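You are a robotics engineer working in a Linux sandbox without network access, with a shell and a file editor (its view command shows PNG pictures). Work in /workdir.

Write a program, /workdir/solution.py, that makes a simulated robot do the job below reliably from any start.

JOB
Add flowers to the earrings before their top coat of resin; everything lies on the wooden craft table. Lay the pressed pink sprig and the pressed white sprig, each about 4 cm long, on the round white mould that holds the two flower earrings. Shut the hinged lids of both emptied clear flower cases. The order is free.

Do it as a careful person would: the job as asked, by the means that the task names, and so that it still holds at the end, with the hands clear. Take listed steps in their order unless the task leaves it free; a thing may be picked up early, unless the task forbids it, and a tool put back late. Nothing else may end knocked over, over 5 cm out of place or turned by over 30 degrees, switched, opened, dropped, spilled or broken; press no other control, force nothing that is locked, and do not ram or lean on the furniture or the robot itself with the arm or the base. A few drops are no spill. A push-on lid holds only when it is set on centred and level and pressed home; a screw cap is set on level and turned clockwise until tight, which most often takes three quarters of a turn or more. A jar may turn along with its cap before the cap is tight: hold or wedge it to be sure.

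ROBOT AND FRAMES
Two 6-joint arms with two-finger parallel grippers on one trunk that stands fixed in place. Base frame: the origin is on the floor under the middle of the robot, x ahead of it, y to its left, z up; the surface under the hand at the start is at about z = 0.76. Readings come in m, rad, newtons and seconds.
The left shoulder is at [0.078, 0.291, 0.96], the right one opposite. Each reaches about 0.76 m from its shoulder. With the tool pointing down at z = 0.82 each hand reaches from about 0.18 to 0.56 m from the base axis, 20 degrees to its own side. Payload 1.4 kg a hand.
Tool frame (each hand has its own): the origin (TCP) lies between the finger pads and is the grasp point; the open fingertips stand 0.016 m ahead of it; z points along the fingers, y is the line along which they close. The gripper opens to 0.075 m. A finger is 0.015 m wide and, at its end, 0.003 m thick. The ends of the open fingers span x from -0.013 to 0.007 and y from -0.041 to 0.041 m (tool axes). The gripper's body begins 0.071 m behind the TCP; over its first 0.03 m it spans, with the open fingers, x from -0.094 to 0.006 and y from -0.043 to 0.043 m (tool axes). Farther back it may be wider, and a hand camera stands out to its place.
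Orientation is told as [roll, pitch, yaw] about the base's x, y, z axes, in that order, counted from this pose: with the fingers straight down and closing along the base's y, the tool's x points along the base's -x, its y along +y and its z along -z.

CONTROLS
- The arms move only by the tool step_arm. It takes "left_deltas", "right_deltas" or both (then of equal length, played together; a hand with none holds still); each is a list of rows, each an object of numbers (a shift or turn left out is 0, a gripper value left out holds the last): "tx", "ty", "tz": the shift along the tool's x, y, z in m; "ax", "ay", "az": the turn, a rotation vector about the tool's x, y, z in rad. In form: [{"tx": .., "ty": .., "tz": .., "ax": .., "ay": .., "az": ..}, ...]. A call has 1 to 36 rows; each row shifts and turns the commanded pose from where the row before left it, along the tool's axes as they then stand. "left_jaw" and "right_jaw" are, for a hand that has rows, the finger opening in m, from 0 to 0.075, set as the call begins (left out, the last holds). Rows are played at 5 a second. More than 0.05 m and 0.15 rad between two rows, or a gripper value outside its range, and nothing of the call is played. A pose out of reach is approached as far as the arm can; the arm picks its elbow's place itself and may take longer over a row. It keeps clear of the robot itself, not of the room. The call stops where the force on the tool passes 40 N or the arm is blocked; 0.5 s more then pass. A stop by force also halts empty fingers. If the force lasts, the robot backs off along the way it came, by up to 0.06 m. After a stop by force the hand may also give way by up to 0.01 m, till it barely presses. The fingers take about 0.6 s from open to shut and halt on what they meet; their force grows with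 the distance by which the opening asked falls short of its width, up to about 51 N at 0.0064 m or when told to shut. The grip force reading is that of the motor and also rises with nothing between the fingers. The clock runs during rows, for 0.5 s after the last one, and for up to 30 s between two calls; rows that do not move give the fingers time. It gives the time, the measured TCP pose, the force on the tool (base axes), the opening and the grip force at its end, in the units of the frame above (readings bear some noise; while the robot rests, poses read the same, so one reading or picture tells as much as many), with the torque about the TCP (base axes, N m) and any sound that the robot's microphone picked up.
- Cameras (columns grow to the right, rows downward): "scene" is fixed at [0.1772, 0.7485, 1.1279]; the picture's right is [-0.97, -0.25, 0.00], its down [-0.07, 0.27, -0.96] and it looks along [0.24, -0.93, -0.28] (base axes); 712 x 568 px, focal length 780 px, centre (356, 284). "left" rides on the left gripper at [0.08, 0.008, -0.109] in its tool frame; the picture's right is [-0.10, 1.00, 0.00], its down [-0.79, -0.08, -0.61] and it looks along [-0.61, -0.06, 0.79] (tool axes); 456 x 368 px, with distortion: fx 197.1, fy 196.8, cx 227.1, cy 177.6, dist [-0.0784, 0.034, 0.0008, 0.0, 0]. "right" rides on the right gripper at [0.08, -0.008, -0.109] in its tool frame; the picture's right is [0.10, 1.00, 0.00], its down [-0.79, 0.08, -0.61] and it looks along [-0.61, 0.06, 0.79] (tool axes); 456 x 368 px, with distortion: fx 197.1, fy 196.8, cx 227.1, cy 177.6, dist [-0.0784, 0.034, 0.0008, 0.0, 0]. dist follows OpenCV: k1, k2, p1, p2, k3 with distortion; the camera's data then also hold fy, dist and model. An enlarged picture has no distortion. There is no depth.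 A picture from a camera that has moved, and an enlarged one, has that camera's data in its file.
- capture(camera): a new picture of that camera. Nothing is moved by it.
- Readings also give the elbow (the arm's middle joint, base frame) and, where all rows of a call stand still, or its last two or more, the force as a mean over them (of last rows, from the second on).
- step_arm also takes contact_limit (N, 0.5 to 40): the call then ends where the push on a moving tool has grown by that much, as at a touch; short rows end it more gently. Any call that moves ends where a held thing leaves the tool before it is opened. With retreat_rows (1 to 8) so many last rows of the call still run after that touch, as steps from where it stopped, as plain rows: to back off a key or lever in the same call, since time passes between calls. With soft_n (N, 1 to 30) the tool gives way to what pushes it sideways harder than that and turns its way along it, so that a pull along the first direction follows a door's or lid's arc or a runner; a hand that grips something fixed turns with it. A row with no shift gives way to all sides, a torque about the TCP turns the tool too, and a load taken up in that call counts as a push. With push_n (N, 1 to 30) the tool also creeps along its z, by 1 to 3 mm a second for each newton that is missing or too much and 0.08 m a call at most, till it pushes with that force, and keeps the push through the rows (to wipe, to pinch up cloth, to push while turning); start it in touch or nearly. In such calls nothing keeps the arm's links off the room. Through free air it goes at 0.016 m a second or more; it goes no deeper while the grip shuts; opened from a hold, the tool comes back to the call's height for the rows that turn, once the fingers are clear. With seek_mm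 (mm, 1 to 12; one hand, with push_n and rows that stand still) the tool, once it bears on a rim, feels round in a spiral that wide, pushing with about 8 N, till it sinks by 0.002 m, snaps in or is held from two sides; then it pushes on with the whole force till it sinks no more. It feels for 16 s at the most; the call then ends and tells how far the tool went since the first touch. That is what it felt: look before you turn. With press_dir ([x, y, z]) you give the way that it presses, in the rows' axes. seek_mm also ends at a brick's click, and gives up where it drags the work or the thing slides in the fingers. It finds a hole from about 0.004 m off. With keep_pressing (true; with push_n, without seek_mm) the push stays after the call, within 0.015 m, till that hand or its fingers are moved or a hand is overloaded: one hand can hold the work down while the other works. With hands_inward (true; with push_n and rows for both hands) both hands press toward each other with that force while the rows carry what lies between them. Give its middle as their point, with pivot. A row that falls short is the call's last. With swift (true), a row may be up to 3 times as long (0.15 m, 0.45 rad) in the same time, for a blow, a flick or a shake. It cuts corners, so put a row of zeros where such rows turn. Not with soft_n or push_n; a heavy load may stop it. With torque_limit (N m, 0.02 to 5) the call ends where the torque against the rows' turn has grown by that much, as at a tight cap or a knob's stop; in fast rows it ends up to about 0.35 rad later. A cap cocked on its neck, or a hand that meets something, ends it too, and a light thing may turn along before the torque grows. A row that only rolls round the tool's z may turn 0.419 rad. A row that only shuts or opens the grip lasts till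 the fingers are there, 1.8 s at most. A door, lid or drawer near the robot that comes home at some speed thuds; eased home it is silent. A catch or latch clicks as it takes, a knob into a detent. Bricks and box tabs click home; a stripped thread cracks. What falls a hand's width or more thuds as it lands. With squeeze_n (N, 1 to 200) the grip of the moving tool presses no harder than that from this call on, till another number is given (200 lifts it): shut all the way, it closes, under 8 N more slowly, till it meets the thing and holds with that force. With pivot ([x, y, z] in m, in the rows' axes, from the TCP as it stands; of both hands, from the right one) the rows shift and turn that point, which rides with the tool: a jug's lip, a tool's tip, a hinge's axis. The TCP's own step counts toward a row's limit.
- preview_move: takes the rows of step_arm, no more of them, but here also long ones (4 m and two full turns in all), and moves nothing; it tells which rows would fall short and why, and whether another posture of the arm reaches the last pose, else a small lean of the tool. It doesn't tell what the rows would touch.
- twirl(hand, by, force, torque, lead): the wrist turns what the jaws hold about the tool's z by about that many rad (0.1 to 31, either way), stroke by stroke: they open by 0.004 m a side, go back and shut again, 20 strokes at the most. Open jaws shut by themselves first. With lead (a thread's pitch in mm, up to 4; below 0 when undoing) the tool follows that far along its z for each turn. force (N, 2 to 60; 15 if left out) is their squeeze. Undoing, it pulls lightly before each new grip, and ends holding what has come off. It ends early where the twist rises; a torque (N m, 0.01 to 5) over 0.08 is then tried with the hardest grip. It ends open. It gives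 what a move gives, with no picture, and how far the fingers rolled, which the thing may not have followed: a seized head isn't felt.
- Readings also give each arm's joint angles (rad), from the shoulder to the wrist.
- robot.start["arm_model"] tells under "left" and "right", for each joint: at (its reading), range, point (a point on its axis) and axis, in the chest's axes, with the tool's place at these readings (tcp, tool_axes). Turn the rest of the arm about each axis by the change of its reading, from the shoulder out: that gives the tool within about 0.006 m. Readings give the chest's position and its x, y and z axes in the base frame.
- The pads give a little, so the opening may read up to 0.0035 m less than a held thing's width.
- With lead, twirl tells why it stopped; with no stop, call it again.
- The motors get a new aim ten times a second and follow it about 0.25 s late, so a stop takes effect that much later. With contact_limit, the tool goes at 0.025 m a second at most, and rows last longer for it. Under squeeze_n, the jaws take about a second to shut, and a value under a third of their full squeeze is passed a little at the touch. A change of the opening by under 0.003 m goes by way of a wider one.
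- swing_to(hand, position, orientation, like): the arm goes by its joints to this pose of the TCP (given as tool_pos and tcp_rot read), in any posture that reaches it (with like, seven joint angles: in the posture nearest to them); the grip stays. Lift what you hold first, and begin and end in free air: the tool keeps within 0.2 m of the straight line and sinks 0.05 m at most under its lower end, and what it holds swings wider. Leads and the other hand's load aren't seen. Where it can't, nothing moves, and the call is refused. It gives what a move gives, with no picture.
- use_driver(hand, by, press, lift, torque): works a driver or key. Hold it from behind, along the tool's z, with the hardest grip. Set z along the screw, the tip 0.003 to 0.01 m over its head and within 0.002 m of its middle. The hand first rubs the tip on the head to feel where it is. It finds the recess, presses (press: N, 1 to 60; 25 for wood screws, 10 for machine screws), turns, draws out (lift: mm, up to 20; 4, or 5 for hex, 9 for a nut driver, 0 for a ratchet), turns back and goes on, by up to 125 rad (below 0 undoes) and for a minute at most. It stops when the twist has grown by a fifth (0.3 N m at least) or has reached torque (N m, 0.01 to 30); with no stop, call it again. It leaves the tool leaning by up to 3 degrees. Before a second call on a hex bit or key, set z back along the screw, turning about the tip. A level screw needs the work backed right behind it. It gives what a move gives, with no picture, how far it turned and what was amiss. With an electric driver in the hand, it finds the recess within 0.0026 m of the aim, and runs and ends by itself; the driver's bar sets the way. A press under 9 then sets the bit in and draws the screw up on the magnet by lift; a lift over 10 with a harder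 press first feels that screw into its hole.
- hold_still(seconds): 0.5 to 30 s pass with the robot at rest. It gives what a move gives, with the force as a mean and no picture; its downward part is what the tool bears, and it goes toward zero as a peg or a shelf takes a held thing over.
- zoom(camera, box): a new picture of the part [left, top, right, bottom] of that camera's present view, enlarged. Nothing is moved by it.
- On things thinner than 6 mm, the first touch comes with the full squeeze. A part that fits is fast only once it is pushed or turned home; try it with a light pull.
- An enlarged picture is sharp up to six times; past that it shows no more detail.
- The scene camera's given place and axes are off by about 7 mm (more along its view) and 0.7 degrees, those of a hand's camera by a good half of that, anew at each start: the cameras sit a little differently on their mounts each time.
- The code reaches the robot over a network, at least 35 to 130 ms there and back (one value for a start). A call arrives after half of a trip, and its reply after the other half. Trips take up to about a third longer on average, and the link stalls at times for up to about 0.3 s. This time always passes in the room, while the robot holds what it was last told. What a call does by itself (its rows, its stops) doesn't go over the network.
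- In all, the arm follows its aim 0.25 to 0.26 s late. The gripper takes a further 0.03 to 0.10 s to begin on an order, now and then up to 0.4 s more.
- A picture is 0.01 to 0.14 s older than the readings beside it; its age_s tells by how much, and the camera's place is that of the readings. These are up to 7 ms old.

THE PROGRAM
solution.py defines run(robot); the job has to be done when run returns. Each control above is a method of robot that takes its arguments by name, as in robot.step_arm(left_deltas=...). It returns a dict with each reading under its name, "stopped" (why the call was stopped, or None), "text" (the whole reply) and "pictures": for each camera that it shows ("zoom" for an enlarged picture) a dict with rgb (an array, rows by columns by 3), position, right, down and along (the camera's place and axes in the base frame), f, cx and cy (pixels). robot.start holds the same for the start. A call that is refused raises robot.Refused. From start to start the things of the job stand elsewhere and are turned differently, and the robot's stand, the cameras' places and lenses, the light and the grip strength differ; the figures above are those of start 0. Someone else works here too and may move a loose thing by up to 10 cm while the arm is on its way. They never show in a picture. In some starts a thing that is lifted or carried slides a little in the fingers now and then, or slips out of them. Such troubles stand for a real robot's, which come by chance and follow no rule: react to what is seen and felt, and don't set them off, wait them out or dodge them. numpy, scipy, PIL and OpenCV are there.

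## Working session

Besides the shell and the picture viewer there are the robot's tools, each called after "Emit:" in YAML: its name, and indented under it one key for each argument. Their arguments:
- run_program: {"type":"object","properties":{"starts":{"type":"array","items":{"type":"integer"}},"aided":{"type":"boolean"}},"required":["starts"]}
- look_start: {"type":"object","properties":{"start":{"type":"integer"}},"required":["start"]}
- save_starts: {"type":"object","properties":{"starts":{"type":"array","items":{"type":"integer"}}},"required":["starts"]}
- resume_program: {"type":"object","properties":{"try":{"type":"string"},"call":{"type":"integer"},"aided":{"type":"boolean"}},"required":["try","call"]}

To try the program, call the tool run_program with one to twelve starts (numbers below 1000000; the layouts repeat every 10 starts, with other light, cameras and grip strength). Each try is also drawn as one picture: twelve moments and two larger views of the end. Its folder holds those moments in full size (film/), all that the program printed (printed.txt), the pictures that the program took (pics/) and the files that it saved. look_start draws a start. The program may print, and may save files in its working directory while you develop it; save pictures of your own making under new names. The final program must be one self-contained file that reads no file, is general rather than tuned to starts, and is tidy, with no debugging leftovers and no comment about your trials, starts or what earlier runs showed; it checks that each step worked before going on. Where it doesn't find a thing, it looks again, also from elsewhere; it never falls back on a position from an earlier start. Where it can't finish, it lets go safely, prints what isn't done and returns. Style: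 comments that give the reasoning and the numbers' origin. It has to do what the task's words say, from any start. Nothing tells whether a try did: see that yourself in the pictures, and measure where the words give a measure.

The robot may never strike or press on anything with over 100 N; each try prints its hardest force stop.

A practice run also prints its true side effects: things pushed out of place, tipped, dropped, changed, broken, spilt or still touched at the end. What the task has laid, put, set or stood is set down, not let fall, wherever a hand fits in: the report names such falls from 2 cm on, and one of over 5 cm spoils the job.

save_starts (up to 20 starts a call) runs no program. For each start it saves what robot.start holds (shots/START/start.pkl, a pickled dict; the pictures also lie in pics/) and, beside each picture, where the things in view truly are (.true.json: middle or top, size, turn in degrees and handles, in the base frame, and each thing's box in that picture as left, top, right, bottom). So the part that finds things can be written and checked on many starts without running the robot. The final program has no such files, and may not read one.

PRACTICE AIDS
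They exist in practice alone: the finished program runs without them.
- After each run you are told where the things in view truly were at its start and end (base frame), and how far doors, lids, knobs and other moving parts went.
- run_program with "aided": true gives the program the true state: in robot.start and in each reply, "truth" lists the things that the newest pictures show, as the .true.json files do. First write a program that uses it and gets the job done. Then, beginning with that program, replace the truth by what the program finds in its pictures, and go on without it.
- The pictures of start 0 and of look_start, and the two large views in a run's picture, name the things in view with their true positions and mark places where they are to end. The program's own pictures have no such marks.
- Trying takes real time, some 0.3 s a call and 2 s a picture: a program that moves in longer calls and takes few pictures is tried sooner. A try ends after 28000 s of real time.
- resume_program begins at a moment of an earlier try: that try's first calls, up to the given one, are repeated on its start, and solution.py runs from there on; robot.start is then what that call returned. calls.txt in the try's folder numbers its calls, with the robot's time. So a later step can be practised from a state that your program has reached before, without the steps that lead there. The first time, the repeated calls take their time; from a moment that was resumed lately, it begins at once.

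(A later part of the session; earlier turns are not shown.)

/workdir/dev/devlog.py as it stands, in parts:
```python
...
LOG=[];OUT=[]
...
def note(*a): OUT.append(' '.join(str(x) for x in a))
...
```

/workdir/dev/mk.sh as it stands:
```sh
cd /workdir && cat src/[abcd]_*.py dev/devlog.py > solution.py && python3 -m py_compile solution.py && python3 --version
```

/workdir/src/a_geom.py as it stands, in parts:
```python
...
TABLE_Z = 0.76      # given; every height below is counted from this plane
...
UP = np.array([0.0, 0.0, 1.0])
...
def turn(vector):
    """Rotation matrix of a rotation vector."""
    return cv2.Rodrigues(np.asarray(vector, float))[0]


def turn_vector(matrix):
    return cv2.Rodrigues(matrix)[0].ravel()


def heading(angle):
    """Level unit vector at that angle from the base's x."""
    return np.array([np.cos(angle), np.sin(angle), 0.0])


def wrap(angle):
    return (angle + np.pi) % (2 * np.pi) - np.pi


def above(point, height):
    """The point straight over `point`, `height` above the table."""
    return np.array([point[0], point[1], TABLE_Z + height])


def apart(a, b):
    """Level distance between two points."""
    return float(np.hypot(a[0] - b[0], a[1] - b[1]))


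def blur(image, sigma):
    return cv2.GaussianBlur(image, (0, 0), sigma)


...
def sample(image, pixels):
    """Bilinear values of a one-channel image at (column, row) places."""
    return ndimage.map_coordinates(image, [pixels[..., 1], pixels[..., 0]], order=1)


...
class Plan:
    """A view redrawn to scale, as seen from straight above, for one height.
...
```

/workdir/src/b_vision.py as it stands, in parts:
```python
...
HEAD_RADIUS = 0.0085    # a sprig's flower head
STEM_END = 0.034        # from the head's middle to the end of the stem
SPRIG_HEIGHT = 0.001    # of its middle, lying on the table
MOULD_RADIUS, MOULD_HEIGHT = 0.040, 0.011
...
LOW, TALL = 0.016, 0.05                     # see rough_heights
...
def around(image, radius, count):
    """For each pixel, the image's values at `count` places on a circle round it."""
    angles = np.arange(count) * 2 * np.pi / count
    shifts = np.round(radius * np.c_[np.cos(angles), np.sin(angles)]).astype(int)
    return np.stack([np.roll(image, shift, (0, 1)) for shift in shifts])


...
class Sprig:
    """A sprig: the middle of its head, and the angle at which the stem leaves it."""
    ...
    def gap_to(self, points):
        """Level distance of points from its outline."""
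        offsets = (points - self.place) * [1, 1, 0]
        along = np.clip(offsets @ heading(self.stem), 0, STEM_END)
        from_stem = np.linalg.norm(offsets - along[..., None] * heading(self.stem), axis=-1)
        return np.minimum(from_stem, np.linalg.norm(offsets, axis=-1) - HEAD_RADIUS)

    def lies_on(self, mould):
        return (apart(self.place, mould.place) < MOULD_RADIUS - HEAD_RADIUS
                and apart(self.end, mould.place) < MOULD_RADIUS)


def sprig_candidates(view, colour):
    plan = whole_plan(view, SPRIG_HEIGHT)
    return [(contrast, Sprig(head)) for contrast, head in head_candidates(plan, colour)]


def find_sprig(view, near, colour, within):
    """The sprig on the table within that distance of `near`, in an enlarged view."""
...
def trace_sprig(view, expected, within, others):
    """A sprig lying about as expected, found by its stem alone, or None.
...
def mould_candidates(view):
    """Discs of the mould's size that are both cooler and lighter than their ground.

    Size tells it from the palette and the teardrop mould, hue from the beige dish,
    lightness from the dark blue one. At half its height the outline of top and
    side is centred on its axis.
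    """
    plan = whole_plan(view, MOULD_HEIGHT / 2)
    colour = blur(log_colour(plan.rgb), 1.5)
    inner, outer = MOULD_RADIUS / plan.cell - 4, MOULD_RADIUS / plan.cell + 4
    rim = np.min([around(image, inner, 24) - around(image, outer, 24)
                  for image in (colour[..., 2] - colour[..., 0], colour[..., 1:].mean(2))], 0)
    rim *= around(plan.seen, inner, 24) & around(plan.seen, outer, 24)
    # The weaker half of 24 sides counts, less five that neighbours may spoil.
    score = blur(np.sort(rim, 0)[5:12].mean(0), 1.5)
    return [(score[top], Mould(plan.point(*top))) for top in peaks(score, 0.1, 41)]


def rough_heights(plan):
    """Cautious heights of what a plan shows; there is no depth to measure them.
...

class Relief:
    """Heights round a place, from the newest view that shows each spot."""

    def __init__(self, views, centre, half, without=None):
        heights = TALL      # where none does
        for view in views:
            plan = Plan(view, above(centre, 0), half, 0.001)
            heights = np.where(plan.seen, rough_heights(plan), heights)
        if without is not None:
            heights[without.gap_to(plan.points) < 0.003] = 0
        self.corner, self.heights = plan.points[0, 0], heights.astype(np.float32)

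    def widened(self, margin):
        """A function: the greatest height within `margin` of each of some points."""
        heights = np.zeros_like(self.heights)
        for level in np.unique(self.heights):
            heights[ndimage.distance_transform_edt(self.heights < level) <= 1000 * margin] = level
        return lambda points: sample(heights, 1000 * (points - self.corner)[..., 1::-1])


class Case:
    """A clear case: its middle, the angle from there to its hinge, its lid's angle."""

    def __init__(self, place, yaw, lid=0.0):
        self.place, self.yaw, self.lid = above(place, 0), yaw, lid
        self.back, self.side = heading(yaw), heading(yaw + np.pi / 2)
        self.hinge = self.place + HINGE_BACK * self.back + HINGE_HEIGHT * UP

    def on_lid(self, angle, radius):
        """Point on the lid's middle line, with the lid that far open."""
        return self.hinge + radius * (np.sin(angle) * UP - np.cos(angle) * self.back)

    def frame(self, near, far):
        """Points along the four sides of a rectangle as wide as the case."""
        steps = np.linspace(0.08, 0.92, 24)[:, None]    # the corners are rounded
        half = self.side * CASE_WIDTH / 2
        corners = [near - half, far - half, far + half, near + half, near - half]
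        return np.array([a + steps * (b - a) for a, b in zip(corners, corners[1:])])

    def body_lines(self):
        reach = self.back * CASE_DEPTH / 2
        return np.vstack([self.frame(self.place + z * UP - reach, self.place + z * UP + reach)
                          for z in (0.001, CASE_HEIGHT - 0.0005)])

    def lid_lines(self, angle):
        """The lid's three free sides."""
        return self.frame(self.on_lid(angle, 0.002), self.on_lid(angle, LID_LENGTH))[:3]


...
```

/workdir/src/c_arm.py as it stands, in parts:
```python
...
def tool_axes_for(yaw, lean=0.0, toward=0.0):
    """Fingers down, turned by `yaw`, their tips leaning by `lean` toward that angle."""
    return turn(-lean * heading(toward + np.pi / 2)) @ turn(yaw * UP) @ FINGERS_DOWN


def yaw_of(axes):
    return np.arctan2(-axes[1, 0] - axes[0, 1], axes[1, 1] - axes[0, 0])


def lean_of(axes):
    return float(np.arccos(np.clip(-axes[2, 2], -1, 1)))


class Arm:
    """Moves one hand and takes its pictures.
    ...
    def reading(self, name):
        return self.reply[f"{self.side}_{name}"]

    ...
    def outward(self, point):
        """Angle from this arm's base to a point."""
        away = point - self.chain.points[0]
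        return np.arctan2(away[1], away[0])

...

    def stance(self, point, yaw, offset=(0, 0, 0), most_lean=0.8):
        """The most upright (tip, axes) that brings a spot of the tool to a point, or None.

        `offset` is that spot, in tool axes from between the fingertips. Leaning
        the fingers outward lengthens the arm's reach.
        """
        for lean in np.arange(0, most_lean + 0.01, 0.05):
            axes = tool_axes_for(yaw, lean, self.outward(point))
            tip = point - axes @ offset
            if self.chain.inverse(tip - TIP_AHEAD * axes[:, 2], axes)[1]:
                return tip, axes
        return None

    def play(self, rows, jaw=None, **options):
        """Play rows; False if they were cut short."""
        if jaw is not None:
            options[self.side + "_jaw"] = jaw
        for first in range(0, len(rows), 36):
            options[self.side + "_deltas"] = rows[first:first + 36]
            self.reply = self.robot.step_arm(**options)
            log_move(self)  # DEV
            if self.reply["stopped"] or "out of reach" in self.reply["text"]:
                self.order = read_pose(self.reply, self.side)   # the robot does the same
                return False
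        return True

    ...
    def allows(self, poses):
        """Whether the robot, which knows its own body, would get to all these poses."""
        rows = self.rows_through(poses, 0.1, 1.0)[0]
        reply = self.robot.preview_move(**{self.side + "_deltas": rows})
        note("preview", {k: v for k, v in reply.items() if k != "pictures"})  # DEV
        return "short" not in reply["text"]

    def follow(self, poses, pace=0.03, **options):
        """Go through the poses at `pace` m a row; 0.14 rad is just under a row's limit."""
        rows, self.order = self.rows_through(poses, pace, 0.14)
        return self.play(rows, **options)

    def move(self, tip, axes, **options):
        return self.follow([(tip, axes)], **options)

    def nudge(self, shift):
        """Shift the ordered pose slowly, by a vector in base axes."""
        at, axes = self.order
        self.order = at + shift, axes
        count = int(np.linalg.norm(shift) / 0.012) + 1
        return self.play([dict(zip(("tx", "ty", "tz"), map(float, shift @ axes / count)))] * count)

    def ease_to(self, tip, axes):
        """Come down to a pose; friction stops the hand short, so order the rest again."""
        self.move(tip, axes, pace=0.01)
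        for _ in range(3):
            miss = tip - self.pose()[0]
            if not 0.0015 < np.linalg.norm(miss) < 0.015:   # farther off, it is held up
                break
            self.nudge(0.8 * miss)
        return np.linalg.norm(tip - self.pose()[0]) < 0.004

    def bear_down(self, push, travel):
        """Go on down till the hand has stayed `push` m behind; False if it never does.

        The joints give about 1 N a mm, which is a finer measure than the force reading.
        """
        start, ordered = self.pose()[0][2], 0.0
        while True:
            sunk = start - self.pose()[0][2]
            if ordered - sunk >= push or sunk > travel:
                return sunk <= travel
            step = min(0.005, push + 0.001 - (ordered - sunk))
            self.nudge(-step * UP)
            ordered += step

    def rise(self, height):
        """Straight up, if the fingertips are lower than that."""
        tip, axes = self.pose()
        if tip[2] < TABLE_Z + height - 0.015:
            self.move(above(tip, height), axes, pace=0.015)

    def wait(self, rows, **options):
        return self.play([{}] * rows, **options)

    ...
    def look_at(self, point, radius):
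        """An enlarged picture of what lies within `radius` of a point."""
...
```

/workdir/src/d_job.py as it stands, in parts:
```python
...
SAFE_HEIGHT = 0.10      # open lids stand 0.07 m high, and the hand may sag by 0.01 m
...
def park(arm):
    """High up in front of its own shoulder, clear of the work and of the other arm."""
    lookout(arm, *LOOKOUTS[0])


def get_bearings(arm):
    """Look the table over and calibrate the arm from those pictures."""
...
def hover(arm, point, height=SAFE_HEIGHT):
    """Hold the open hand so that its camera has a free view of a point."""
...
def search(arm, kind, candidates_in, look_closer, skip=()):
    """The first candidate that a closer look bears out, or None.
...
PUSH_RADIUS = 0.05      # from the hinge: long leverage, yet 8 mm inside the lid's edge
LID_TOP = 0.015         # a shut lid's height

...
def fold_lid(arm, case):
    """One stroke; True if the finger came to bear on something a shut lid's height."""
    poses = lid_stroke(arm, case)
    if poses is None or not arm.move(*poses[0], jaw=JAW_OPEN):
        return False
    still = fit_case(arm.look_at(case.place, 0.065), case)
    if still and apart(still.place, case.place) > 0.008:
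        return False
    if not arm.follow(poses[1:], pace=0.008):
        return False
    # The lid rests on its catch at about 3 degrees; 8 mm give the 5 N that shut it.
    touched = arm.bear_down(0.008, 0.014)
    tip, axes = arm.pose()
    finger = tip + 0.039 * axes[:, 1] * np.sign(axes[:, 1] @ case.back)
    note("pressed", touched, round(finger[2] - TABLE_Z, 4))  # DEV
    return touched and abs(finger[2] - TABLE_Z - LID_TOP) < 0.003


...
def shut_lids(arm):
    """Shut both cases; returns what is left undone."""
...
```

View /workdir/pics/a.png

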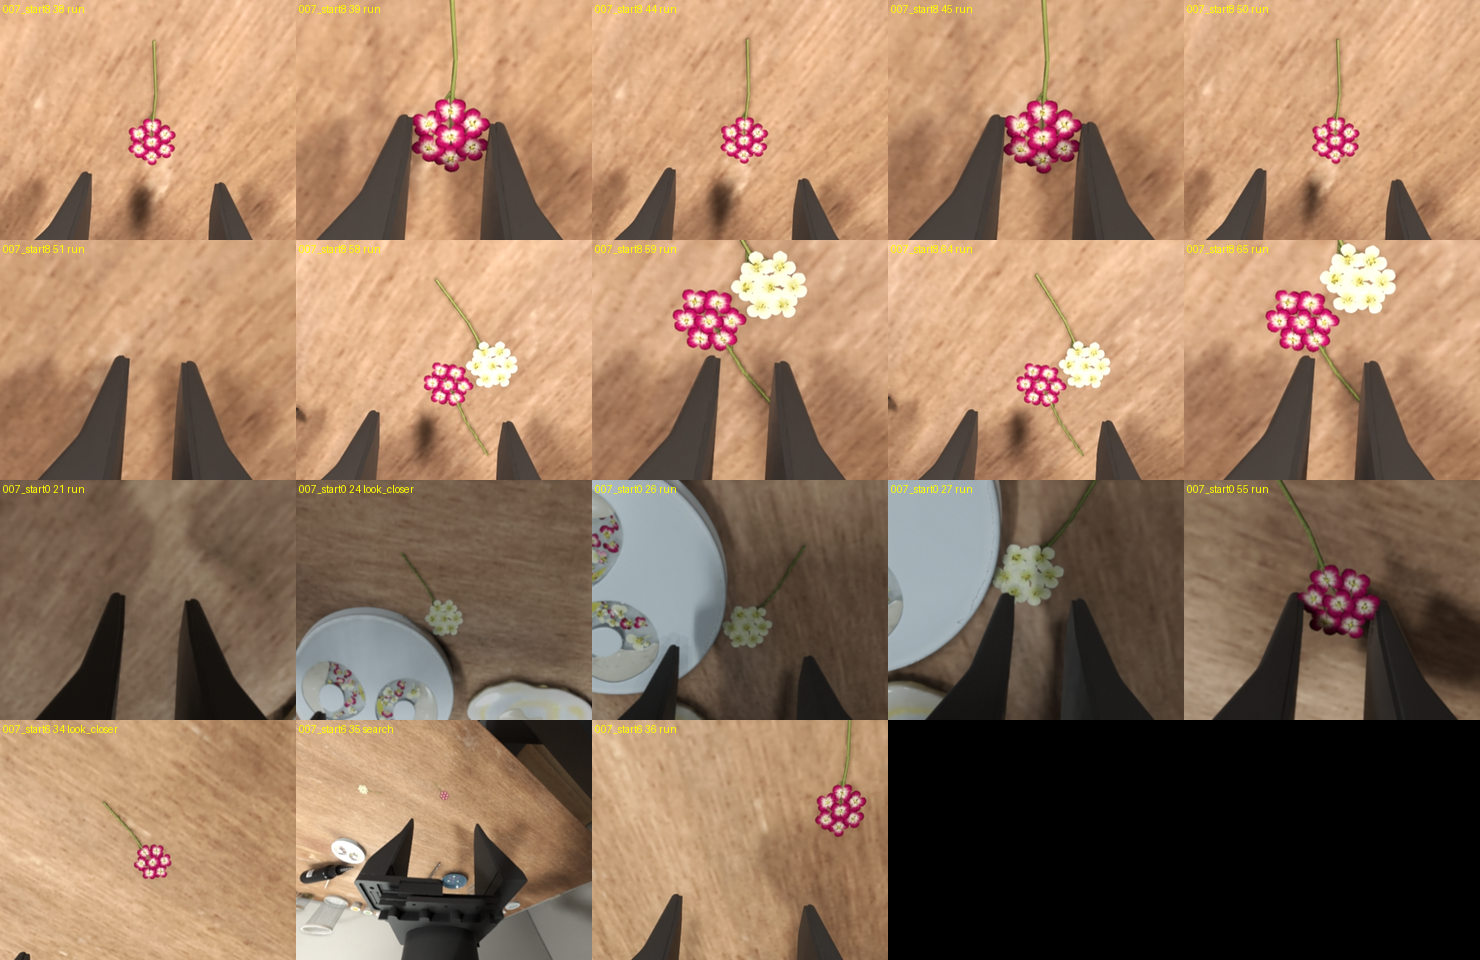

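```bash
cd /workdir && grep -ho "'heard': '[^']*'" runs/006_*/out.txt | sort | uniq -c; python3 - <<'E'
p='src/c_arm.py';s=open(p).read()
a=s.index('    def nudge');b=s.index('    def bear_down')
s=s[:a]+'''    def nudge(self, shift):
        """Shift the ordered pose by a vector in base axes, at 0.01 m a second."""
        at, axes = self.order
        self.order = at + shift, axes
        count = int(np.linalg.norm(shift) / 0.002) + 1
        return self.play([dict(zip(("tx", "ty", "tz"), map(float, shift @ axes / count)))] * count)

    def ease_to(self, tip, axes):
        """Come down to a pose in stages; True if the fingertips got there.

        Friction stops the hand up to 10 mm short, so each stage orders what is left.
        """
        if not self.move(tip + 0.012 * UP, axes, pace=0.01):
            return False
        for height in (0.008, 0.003, 0, 0):
            miss = tip + height * UP - self.pose()[0]
            miss[2] = min(miss[2], 0)       # going back up would turn the friction round
            if np.linalg.norm(miss) > 0.001 and not self.nudge(miss * [0.7, 0.7, 1]):
                return False
            if self.pose()[0][2] > tip[2] + height + 0.005:     # held up by something
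                return False
        return apart(tip, self.pose()[0]) < 0.004

'''+s[b:]
s=s.replace('''        note("preview", {k: v for k, v in reply.items() if k != "pictures"})  # DEV
        return "short" not in reply["text"]''','''        "short" in reply["text"] and note("preview", reply["text"][:110])  # DEV
        return "fall short" not in reply["text"]''')
s=s.replace('''def stance(self, point, yaw, offset=(0, 0, 0), most_lean=0.8):''','''def stance(self, point, yaw, offset=(0, 0, 0), leans=(0.0, 0.8)):''')
s=s.replace("np.arange(0, most_lean + 0.01, 0.05)","np.arange(leans[0], leans[1] + 0.01, 0.05)")
s=s.replace('''    def play(self''','''    def raised(self, tip, axes, height):
        """That pose at another height, leaning more if the arm needs it there."""
        tip = above(tip, height)
        return self.stance(tip, yaw_of(axes), leans=(lean_of(axes), 1.0)) or (tip, axes)

    def play(self''')
s=s.replace("self.move(above(tip, height), axes, pace=0.015)","self.move(*self.raised(tip, axes, height), pace=0.015)")
open(p,'w').write(s)

p='src/b_vision.py';s=open(p).read()
a=s.index('    rim *= around(plan.seen');b=s.index('    return [(score[top], Mould')
s=s[:a]+'''    seen = around(plan.seen, inner, 24) & around(plan.seen, outer, 24)
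    count, ranked = seen.sum(0), np.sort(np.where(seen, rim, 9), 0)
    # The weaker half of the sides in view counts, less a fifth that neighbours may spoil.
    ranks = np.multiply.outer([0.2, 0.3, 0.4, 0.5], count).astype(int)
    score = blur(np.take_along_axis(ranked, ranks, 0).mean(0) * (count >= 14), 1.5)
'''+s[b:]
a=s.index('class Relief');b=s.index('class Case')
s=s[:a]+'''class Relief:
    """Heights round a place on a 1 mm grid, each from the newest view that shows it."""

    def __init__(self, views, centre, half):
        self.heights = TALL     # where none does
        for view in views:
            plan = Plan(view, above(centre, 0), half, 0.001)
            self.heights = np.where(plan.seen, rough_heights(plan), self.heights)
        self.points = plan.points

    def add_mould(self, mould, laid):
        """Enter the mould at its true height, and the sprigs that lie on it."""
        distance = np.linalg.norm((self.points - mould.place)[..., :2], axis=2)
        self.heights[distance < MOULD_RADIUS] = MOULD_HEIGHT
        for sprig in laid:
            self.heights[sprig.gap_to(self.points) < 0.001] = MOULD_HEIGHT + 3 * SPRIG_HEIGHT

    def leave_out(self, sprig):
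        own = sprig.gap_to(self.points) < 0.003     # with the blur round it
        self.heights[own] = sprig.place[2] - SPRIG_HEIGHT - TABLE_Z

    def widened(self, margin):
        """A function: the greatest height within `margin` of each of some points."""
        heights = np.zeros_like(self.heights)
        for level in np.unique(self.heights):
            heights[ndimage.distance_transform_edt(self.heights < level) <= 1000 * margin] = level
        return lambda points: sample(heights, np.round(1000 * (points - self.points[0, 0]))[:, 1::-1])

    def bump_counter(self, margin):
        """A function: how many of some points would come within `margin` of a thing."""
        height = self.widened(margin)
        return lambda points: int(np.sum(TABLE_Z + height(points) > points[:, 2] + 0.0015))


'''+s[b:]
s=s.replace('''    def lies_on(self, mould):
        return (apart(self.place, mould.place) < MOULD_RADIUS - HEAD_RADIUS
                and apart(self.end, mould.place) < MOULD_RADIUS)
''','''    def outline(self):
        rim = [heading(angle) * HEAD_RADIUS for angle in np.radians(np.arange(0, 360, 45))]
        return np.vstack([self.place + rim, np.linspace(self.place, self.end, 8)])

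    def lies_on(self, mould):
        """Wholly on the mould, head and stem 3 mm or more inside its rim."""
        return max(apart(point, mould.place) for point in self.outline()) < MOULD_RADIUS - 0.003
''')
open(p,'w').write(s)

p='src/d_job.py';s=open(p).read()
s=s.replace("LID_TOP = 0.015 ","LID_TOP = 0.0155").replace("- LID_TOP) < 0.003","- LID_TOP) < 0.004").replace("8 mm give the 5 N that shut it.\n    touched = arm.bear_down(0.008","10 mm give the 5 N that shut it.\n    touched = arm.bear_down(0.010")
a=s.index('PAD = ')
s=s[:a]+'''COLOURS = ("pink", "white")
PAD = (0.001, 0, 0)     # the middle of the fingertips' flat ends, in tool axes
PINCH = 0.013           # under 3 mm less than a head's width: 20 N at 8 N a mm
ASTRIDE = 0.024         # nearly 4 mm of room on each side of a head
CARRY_HEIGHT = 0.032    # over the low things, with 0.01 m for the hand's sag


def finger_points(tip, axes, jaw):
    """Points along the fingers' undersides, which slope up toward the tool's -x."""
    back = np.linspace(-0.006, 0.06, 23)
    rise = np.maximum(back - 0.005, 0) * 0.85
    edges = [sign * (jaw / 2 + thickness) for sign in (-1, 1)
             for thickness in (0 * rise, 0.003 + 0.25 * rise)]
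    return np.vstack([tip + np.c_[-back, edge, -rise] @ axes.T for edge in edges])


def wrist_turn(arm, tip, axes):
    return wrap(yaw_of(axes) - arm.outward(tip))


def strain(arm, tip, axes):
    """A cost that favours upright fingers and a straight wrist; 1 equals one near bump."""
    return 20 * lean_of(axes) + 0.5 * abs(wrist_turn(arm, tip, axes))


def cheapest_allowed(arm, options, height):
    """Of (cost, tip, axes) the best pose that the arm can come down to, or None."""
    note("options", sorted(round(float(o[0]), 1) for o in options)[:4])  # DEV
    for _, tip, axes in sorted(options, key=lambda option: option[0]):
        if arm.allows([arm.raised(tip, axes, height), (tip - 0.01 * UP, axes)]):
            note("chosen", round(float(_), 1), "wrist", round(np.degrees(wrist_turn(arm, tip, axes))), "lean", round(lean_of(axes), 2))  # DEV
            return tip, axes
    return None


def plan_pinch(arm, sprig, relief, tolerated):
    """A pose with the open fingers on either side of the head, or None."""
    hits, near_hits = relief.bump_counter(0.001), relief.bump_counter(0.004)
    options = []
    for slant in np.radians([0, 12, -12, 24, -24, 36, -36]):    # then a finger meets the stem
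        for flip in (0, np.pi):
            pose = arm.stance(sprig.place - SPRIG_HEIGHT * UP, sprig.stem + flip + slant,
                              PAD, leans=(0.0, 0.1))
            # The head is 2 mm thick, so both fingertips must be down on the same level.
            if pose is None or abs(pose[1][2, 1]) > 0.02:
                continue
            fingers = finger_points(*pose, ASTRIDE)
            if hits(fingers) <= tolerated:
                cost = 3 * hits(fingers) + near_hits(fingers) + 3 * abs(slant) + strain(arm, *pose)
                options.append((cost, *pose))
    return cheapest_allowed(arm, options, SAFE_HEIGHT)


def come_down_on(arm, sprig, pose, jaw, look_again):
    """Bring the fingertips to bear in a pose planned for a sprig, if that is still there."""
    tip, axes = pose
    # From 0.025 m up, fingers 0.036 m apart leave the whole head in view.
    arm.move(*arm.raised(tip, axes, SAFE_HEIGHT), jaw=0.036)
    arm.move(tip + 0.025 * UP, axes, pace=0.02)
    seen = look_again(arm.look_at(sprig.place, 0.045))
    if seen is None or max(apart(seen.place, sprig.place), apart(seen.end, sprig.end)) > 0.008:
        return False
    arm.wait(2, jaw=jaw)
    tip = tip + seen.place - sprig.place
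    done = arm.ease_to(tip + 0.003 * UP, axes) and arm.bear_down(0.004, 0.009)
    note("down", done, ((tip - arm.pose()[0]) @ axes * 1000).round(1))  # DEV
    return done


def holding(arm):
    """Empty fingers get to the ordered opening, and the motor then rests."""
    return arm.reading("width") > PINCH + 0.0008 and arm.reading("grasp_force") > 5


def pinch(arm):
    """Close on the head and lift it; True if it came along."""
    # To an opening, not shut: a full squeeze shoots so thin a thing out of the fingers.
    arm.wait(5, jaw=PINCH)
    if holding(arm):
        arm.move(*arm.raised(*arm.pose(), CARRY_HEIGHT), pace=0.008)
    note("pinched", holding(arm), arm.reading("width"), arm.reading("grasp_force"), arm.reply["stopped"])  # DEV
    return holding(arm)


def draw_clear(arm, sprig, relief, look_again):
    """Slide a sprig that leaves the fingers no room onto open wood, with shut fingertips."""
    hits, near_hits = relief.bump_counter(0.0), relief.bump_counter(0.016)
    options = []
    for wrist in np.radians(np.arange(-90, 91, 30)):
        for lean in (0.0, 0.3, 0.6):
            # Close to the robot the fingers must lean inward to keep the hand off its stand.
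            inward = tool_axes_for(arm.outward(sprig.place) + wrist, lean, np.pi)
            pose = (sprig.place, inward) if lean else arm.stance(sprig.place, yaw_of(inward))
            if pose:
                fingers = finger_points(pose[0] + 0.004 * UP, pose[1], 0.0)
                options.append((3 * hits(fingers) + strain(arm, *pose), *pose))

    def cost(shift):
        way = np.vstack([sprig.outline() + part * shift for part in np.linspace(0.2, 1, 8)])
        goal = sprig.place + shift
        # Upright fingers work in any direction from x = 0.28 m out to a reach of 0.45 m.
        awkward = max(0.28 - goal[0], arm.distance(goal) - 0.45, 0)
        return (hits(way) + 2 * near_hits(sprig.outline() + shift) + 400 * awkward
                + 100 * np.linalg.norm(shift))

    shift = min((length * heading(angle) for length in (0.02, 0.04, 0.06)
                 for angle in np.radians(np.arange(0, 360, 20))), key=cost)
    note("draw", shift.round(3))  # DEV
    pose = cheapest_allowed(arm, options, SAFE_HEIGHT)
    if pose and come_down_on(arm, sprig, (pose[0] + 0.002 * UP, pose[1]), 0.002, look_again):
        for _ in range(4):      # the push fades or grows as the joints move; keep it up
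            arm.nudge(shift / 4)


def plan_lay(arm, mould, twist, relief):
    """A pose that lays the held sprig beside the mould's middle, or None.

    `twist` is the stem's angle from the hand's yaw.
    """
    hits, near_hits = relief.bump_counter(0.001), relief.bump_counter(0.004)
    now = wrist_turn(arm, *arm.pose())
    options = []
    for wrist in np.radians(np.arange(-105, 106, 15)):
        yaw = arm.outward(mould.place) + wrist
        stem = yaw + twist
        # 0.014 m to either side leaves room for a finger between the two heads.
        for aside in (0.014, -0.014):
            head = (mould.place + aside * heading(stem + np.pi / 2)
                    - (STEM_END - HEAD_RADIUS) / 2 * heading(stem))
            pose = arm.stance(head, yaw, PAD)
            if pose and abs(wrist - now) < 2.6:     # so the short way round is the wrist's
                points = np.vstack([finger_points(*pose, ASTRIDE), Sprig(head, stem).outline()])
                options.append((hits(points) + 0.2 * near_hits(points) + strain(arm, *pose), *pose))
    return cheapest_allowed(arm, options, CARRY_HEIGHT)


def carry(arm, tip, axes):
    """Carry the sprig to over a pose; True if it is still in the fingers.

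    The way is low and over bare wood where it can be, so that a sprig that slips
    neither falls far nor lands among other things; over the tall things if need be.
    """
    start, start_axes = arm.pose()
    ends = above(start, 0), above(tip, 0)
    middle = np.mean(ends, 0)
    relief = Relief(arm.views, middle, apart(*ends) / 2 + 0.14)
    close, wide = relief.widened(0.02), relief.widened(0.04)    # under the sprig, the hand
    options = []
    for via in middle + [(x, y, 0) for x in np.linspace(-0.1, 0.1, 9) for y in np.linspace(-0.1, 0.1, 9)]:
        if via[0] < min(start[0], tip[0]) or arm.distance(via) > max(map(arm.distance, ends)):
            continue    # nearer to the robot's stand or farther out than the two ends
        cost, blocked = 0.0, False
        for end in ends:
            points = np.linspace(end, via, 60)
            # What stands round the two ends was weighed when those were chosen.
            away = np.linalg.norm(points[:, None] - ends, axis=2).min(1)
            blocked |= bool(np.any((wide(points) == TALL) & (away > 0.04)))
            cost += apart(end, via) * (1 + 4 * np.mean(close(points) >= LOW))
        options.append((blocked, cost, via))
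    blocked, _, via = min(options, key=lambda option: option[:2])
    note("route", blocked, (via - middle).round(3))  # DEV
    height = CARRY_HEIGHT + blocked * (TALL - LOW)
    half_turned = turn(turn_vector(axes @ start_axes.T) / 2) @ start_axes
    poses = [(start, start_axes), (via, half_turned), (tip, axes)]
    arm.follow([arm.raised(*pose, height) for pose in poses], pace=0.015)
    note("carried", holding(arm), arm.reading("width"), arm.reply["stopped"])  # DEV
    return holding(arm)


def let_go(arm):
    """Open just enough, and rise clear."""
    arm.wait(3, jaw=ASTRIDE)
    arm.rise(SAFE_HEIGHT)


def see_mould(arm, guess):
    """The mould, if it shows near where it was."""
    near = [pair for pair in mould_candidates(arm.look_at(guess.place, 0.07))
            if apart(pair[1].place, guess.place) < 0.025]
    note("mould", [(round(float(s), 2), m.place.round(4)) for s, m in near], len(LOG) - 1)  # DEV
    return near[0][1] if near else None


class Decorating:
    """Gets both sprigs onto the mould, going by what each new look at it shows."""

    def __init__(self, arm):
        self.arm = arm
        self.mould = None
        self.laid = {}      # by colour: the sprigs that were let go over the mould

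    def move_mould_to(self, mould):
        """Take a new sighting of the mould; what lies on it goes along."""
        if self.mould:
            shift = mould.place - self.mould.place
            self.laid = {colour: Sprig(sprig.place + shift, sprig.stem)
                         for colour, sprig in self.laid.items()}
        self.mould = mould

    def inspect(self):
        """Colours of the sprigs that are seen on the mould; None if that isn't found."""
        def look_closer(guess):
            hover(self.arm, guess.place)
            return see_mould(self.arm, guess)

        mould = search(self.arm, "mould", mould_candidates, look_closer)
        if mould is None:
            return None
        self.move_mould_to(mould)
        seen = {}
        view = self.arm.look_at(mould.place, 0.05) if self.laid else None
        for colour, expected in self.laid.items():
            sprig = trace_sprig(view, expected, 0.016, seen.values())
            if sprig and apart(sprig.place, mould.place) < MOULD_RADIUS:
                seen[colour] = sprig
        self.laid.update(seen)
        return set(seen)

    def find_on_table(self, colour):
        def look_closer(guess):
            hover(self.arm, guess.place)
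            return find_sprig(self.arm.look_at(guess.place, 0.055), guess.place, colour, 0.02)

        return search(self.arm, colour, lambda view: sprig_candidates(view, colour), look_closer)

    def relief(self, centre):
        relief = Relief(self.arm.views, centre, 0.12)
        relief.add_mould(self.mould, self.laid.values())
        return relief

    def fetch(self, colour, sprig, tries):
        """Pick a sprig up, or first make room round it; True if it is in the fingers."""
        on_mould = sprig is self.laid.pop(colour, None)

        def look_again(view):
            if on_mould:
                return trace_sprig(view, sprig, 0.008, self.laid.values())
            return find_sprig(view, sprig.place, colour, 0.012)

        relief = self.relief(sprig.place)
        relief.leave_out(sprig)
        # A scuff in the wood can pass for a thing, so each try minds bumps less.
        pose = plan_pinch(self.arm, sprig, relief, tolerated=tries)
        if pose is None:
            draw_clear(self.arm, sprig, relief, look_again)
            return False
        return come_down_on(self.arm, sprig, pose, ASTRIDE, look_again) and pinch(self.arm)

    def deliver(self, colour, sprig):
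        """Take the held sprig to the mould, or back to its place if that fails."""
        arm = self.arm
        home = sprig.place - SPRIG_HEIGHT * UP, arm.pose()[1]
        twist = sprig.stem - yaw_of(home[1])
        pose = plan_lay(arm, self.mould, twist, self.relief(self.mould.place))
        if pose and carry(arm, *pose) and (mould := see_mould(arm, self.mould)):
            pose = pose[0] + mould.place - self.mould.place, pose[1]
            self.move_mould_to(mould)
        elif holding(arm):
            pose = home
            carry(arm, *pose)
        if holding(arm):
            arm.ease_to(pose[0] + 0.0015 * UP, pose[1])     # all but touching
        tip, axes = arm.pose()
        pose and note("release", holding(arm), ((tip - pose[0]) * 1000).round(1))  # DEV
        if apart(tip, self.mould.place) < MOULD_RADIUS + 0.01:
            self.laid[colour] = Sprig(above(tip, MOULD_HEIGHT + SPRIG_HEIGHT), yaw_of(axes) + twist)

    def run(self):
        """Returns what is left undone."""
        tries = dict.fromkeys(COLOURS, 0)
        while True:
            seen = self.inspect()
            if seen is None:
                return ["the round white mould was not found"]
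            wanting = [colour for colour in COLOURS
                       if colour not in seen or not self.laid[colour].lies_on(self.mould)]
            colour = min(wanting, key=tries.get, default=None)
            if colour is None or tries[colour] >= MOST_TRIES:
                return [f"the {colour} sprig is not seen lying on the mould" for colour in wanting]
            note("TRY", colour, tries[colour], colour in seen)  # DEV
            sprig = self.laid[colour] if colour in seen else self.find_on_table(colour)
            if sprig is None:
                tries[colour] = MOST_TRIES
                continue
            if self.fetch(colour, sprig, tries[colour]):
                self.deliver(colour, sprig)
            let_go(self.arm)
            tries[colour] += 1


MOST_TRIES = 7


def run(robot):
    left, right = Arm(robot, "left"), Arm(robot, "right")
    undone = []
    park(right)
    for arm, work in ((left, lambda: shut_lids(left)), (right, Decorating(right).run)):
        undone += work() if get_bearings(arm) else ["no bearings"]
        park(arm)
    print("Not done: " + "; ".join(undone) if undone else "Done.")
'''
open(p,'w').write(s)
E
sh dev/mk.sh; cat > dev/sm.sh <<'E'
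# compact summary of runs
for d in "$@"; do echo "== $d"; grep -E '^(pressed|down|chosen|pinched|carried|release|trace|TRY|draw|preview|route True|mould \[\]|Trace)' $d/out.txt | sed 's/array//g; s/  */ /g' | cut -c1-120 | tr '\n' '|' | sed 's/TRY/\nTRY/g'; echo; done
E
```

```text
      8 'heard': 'thud'
Python 3.13.15
```

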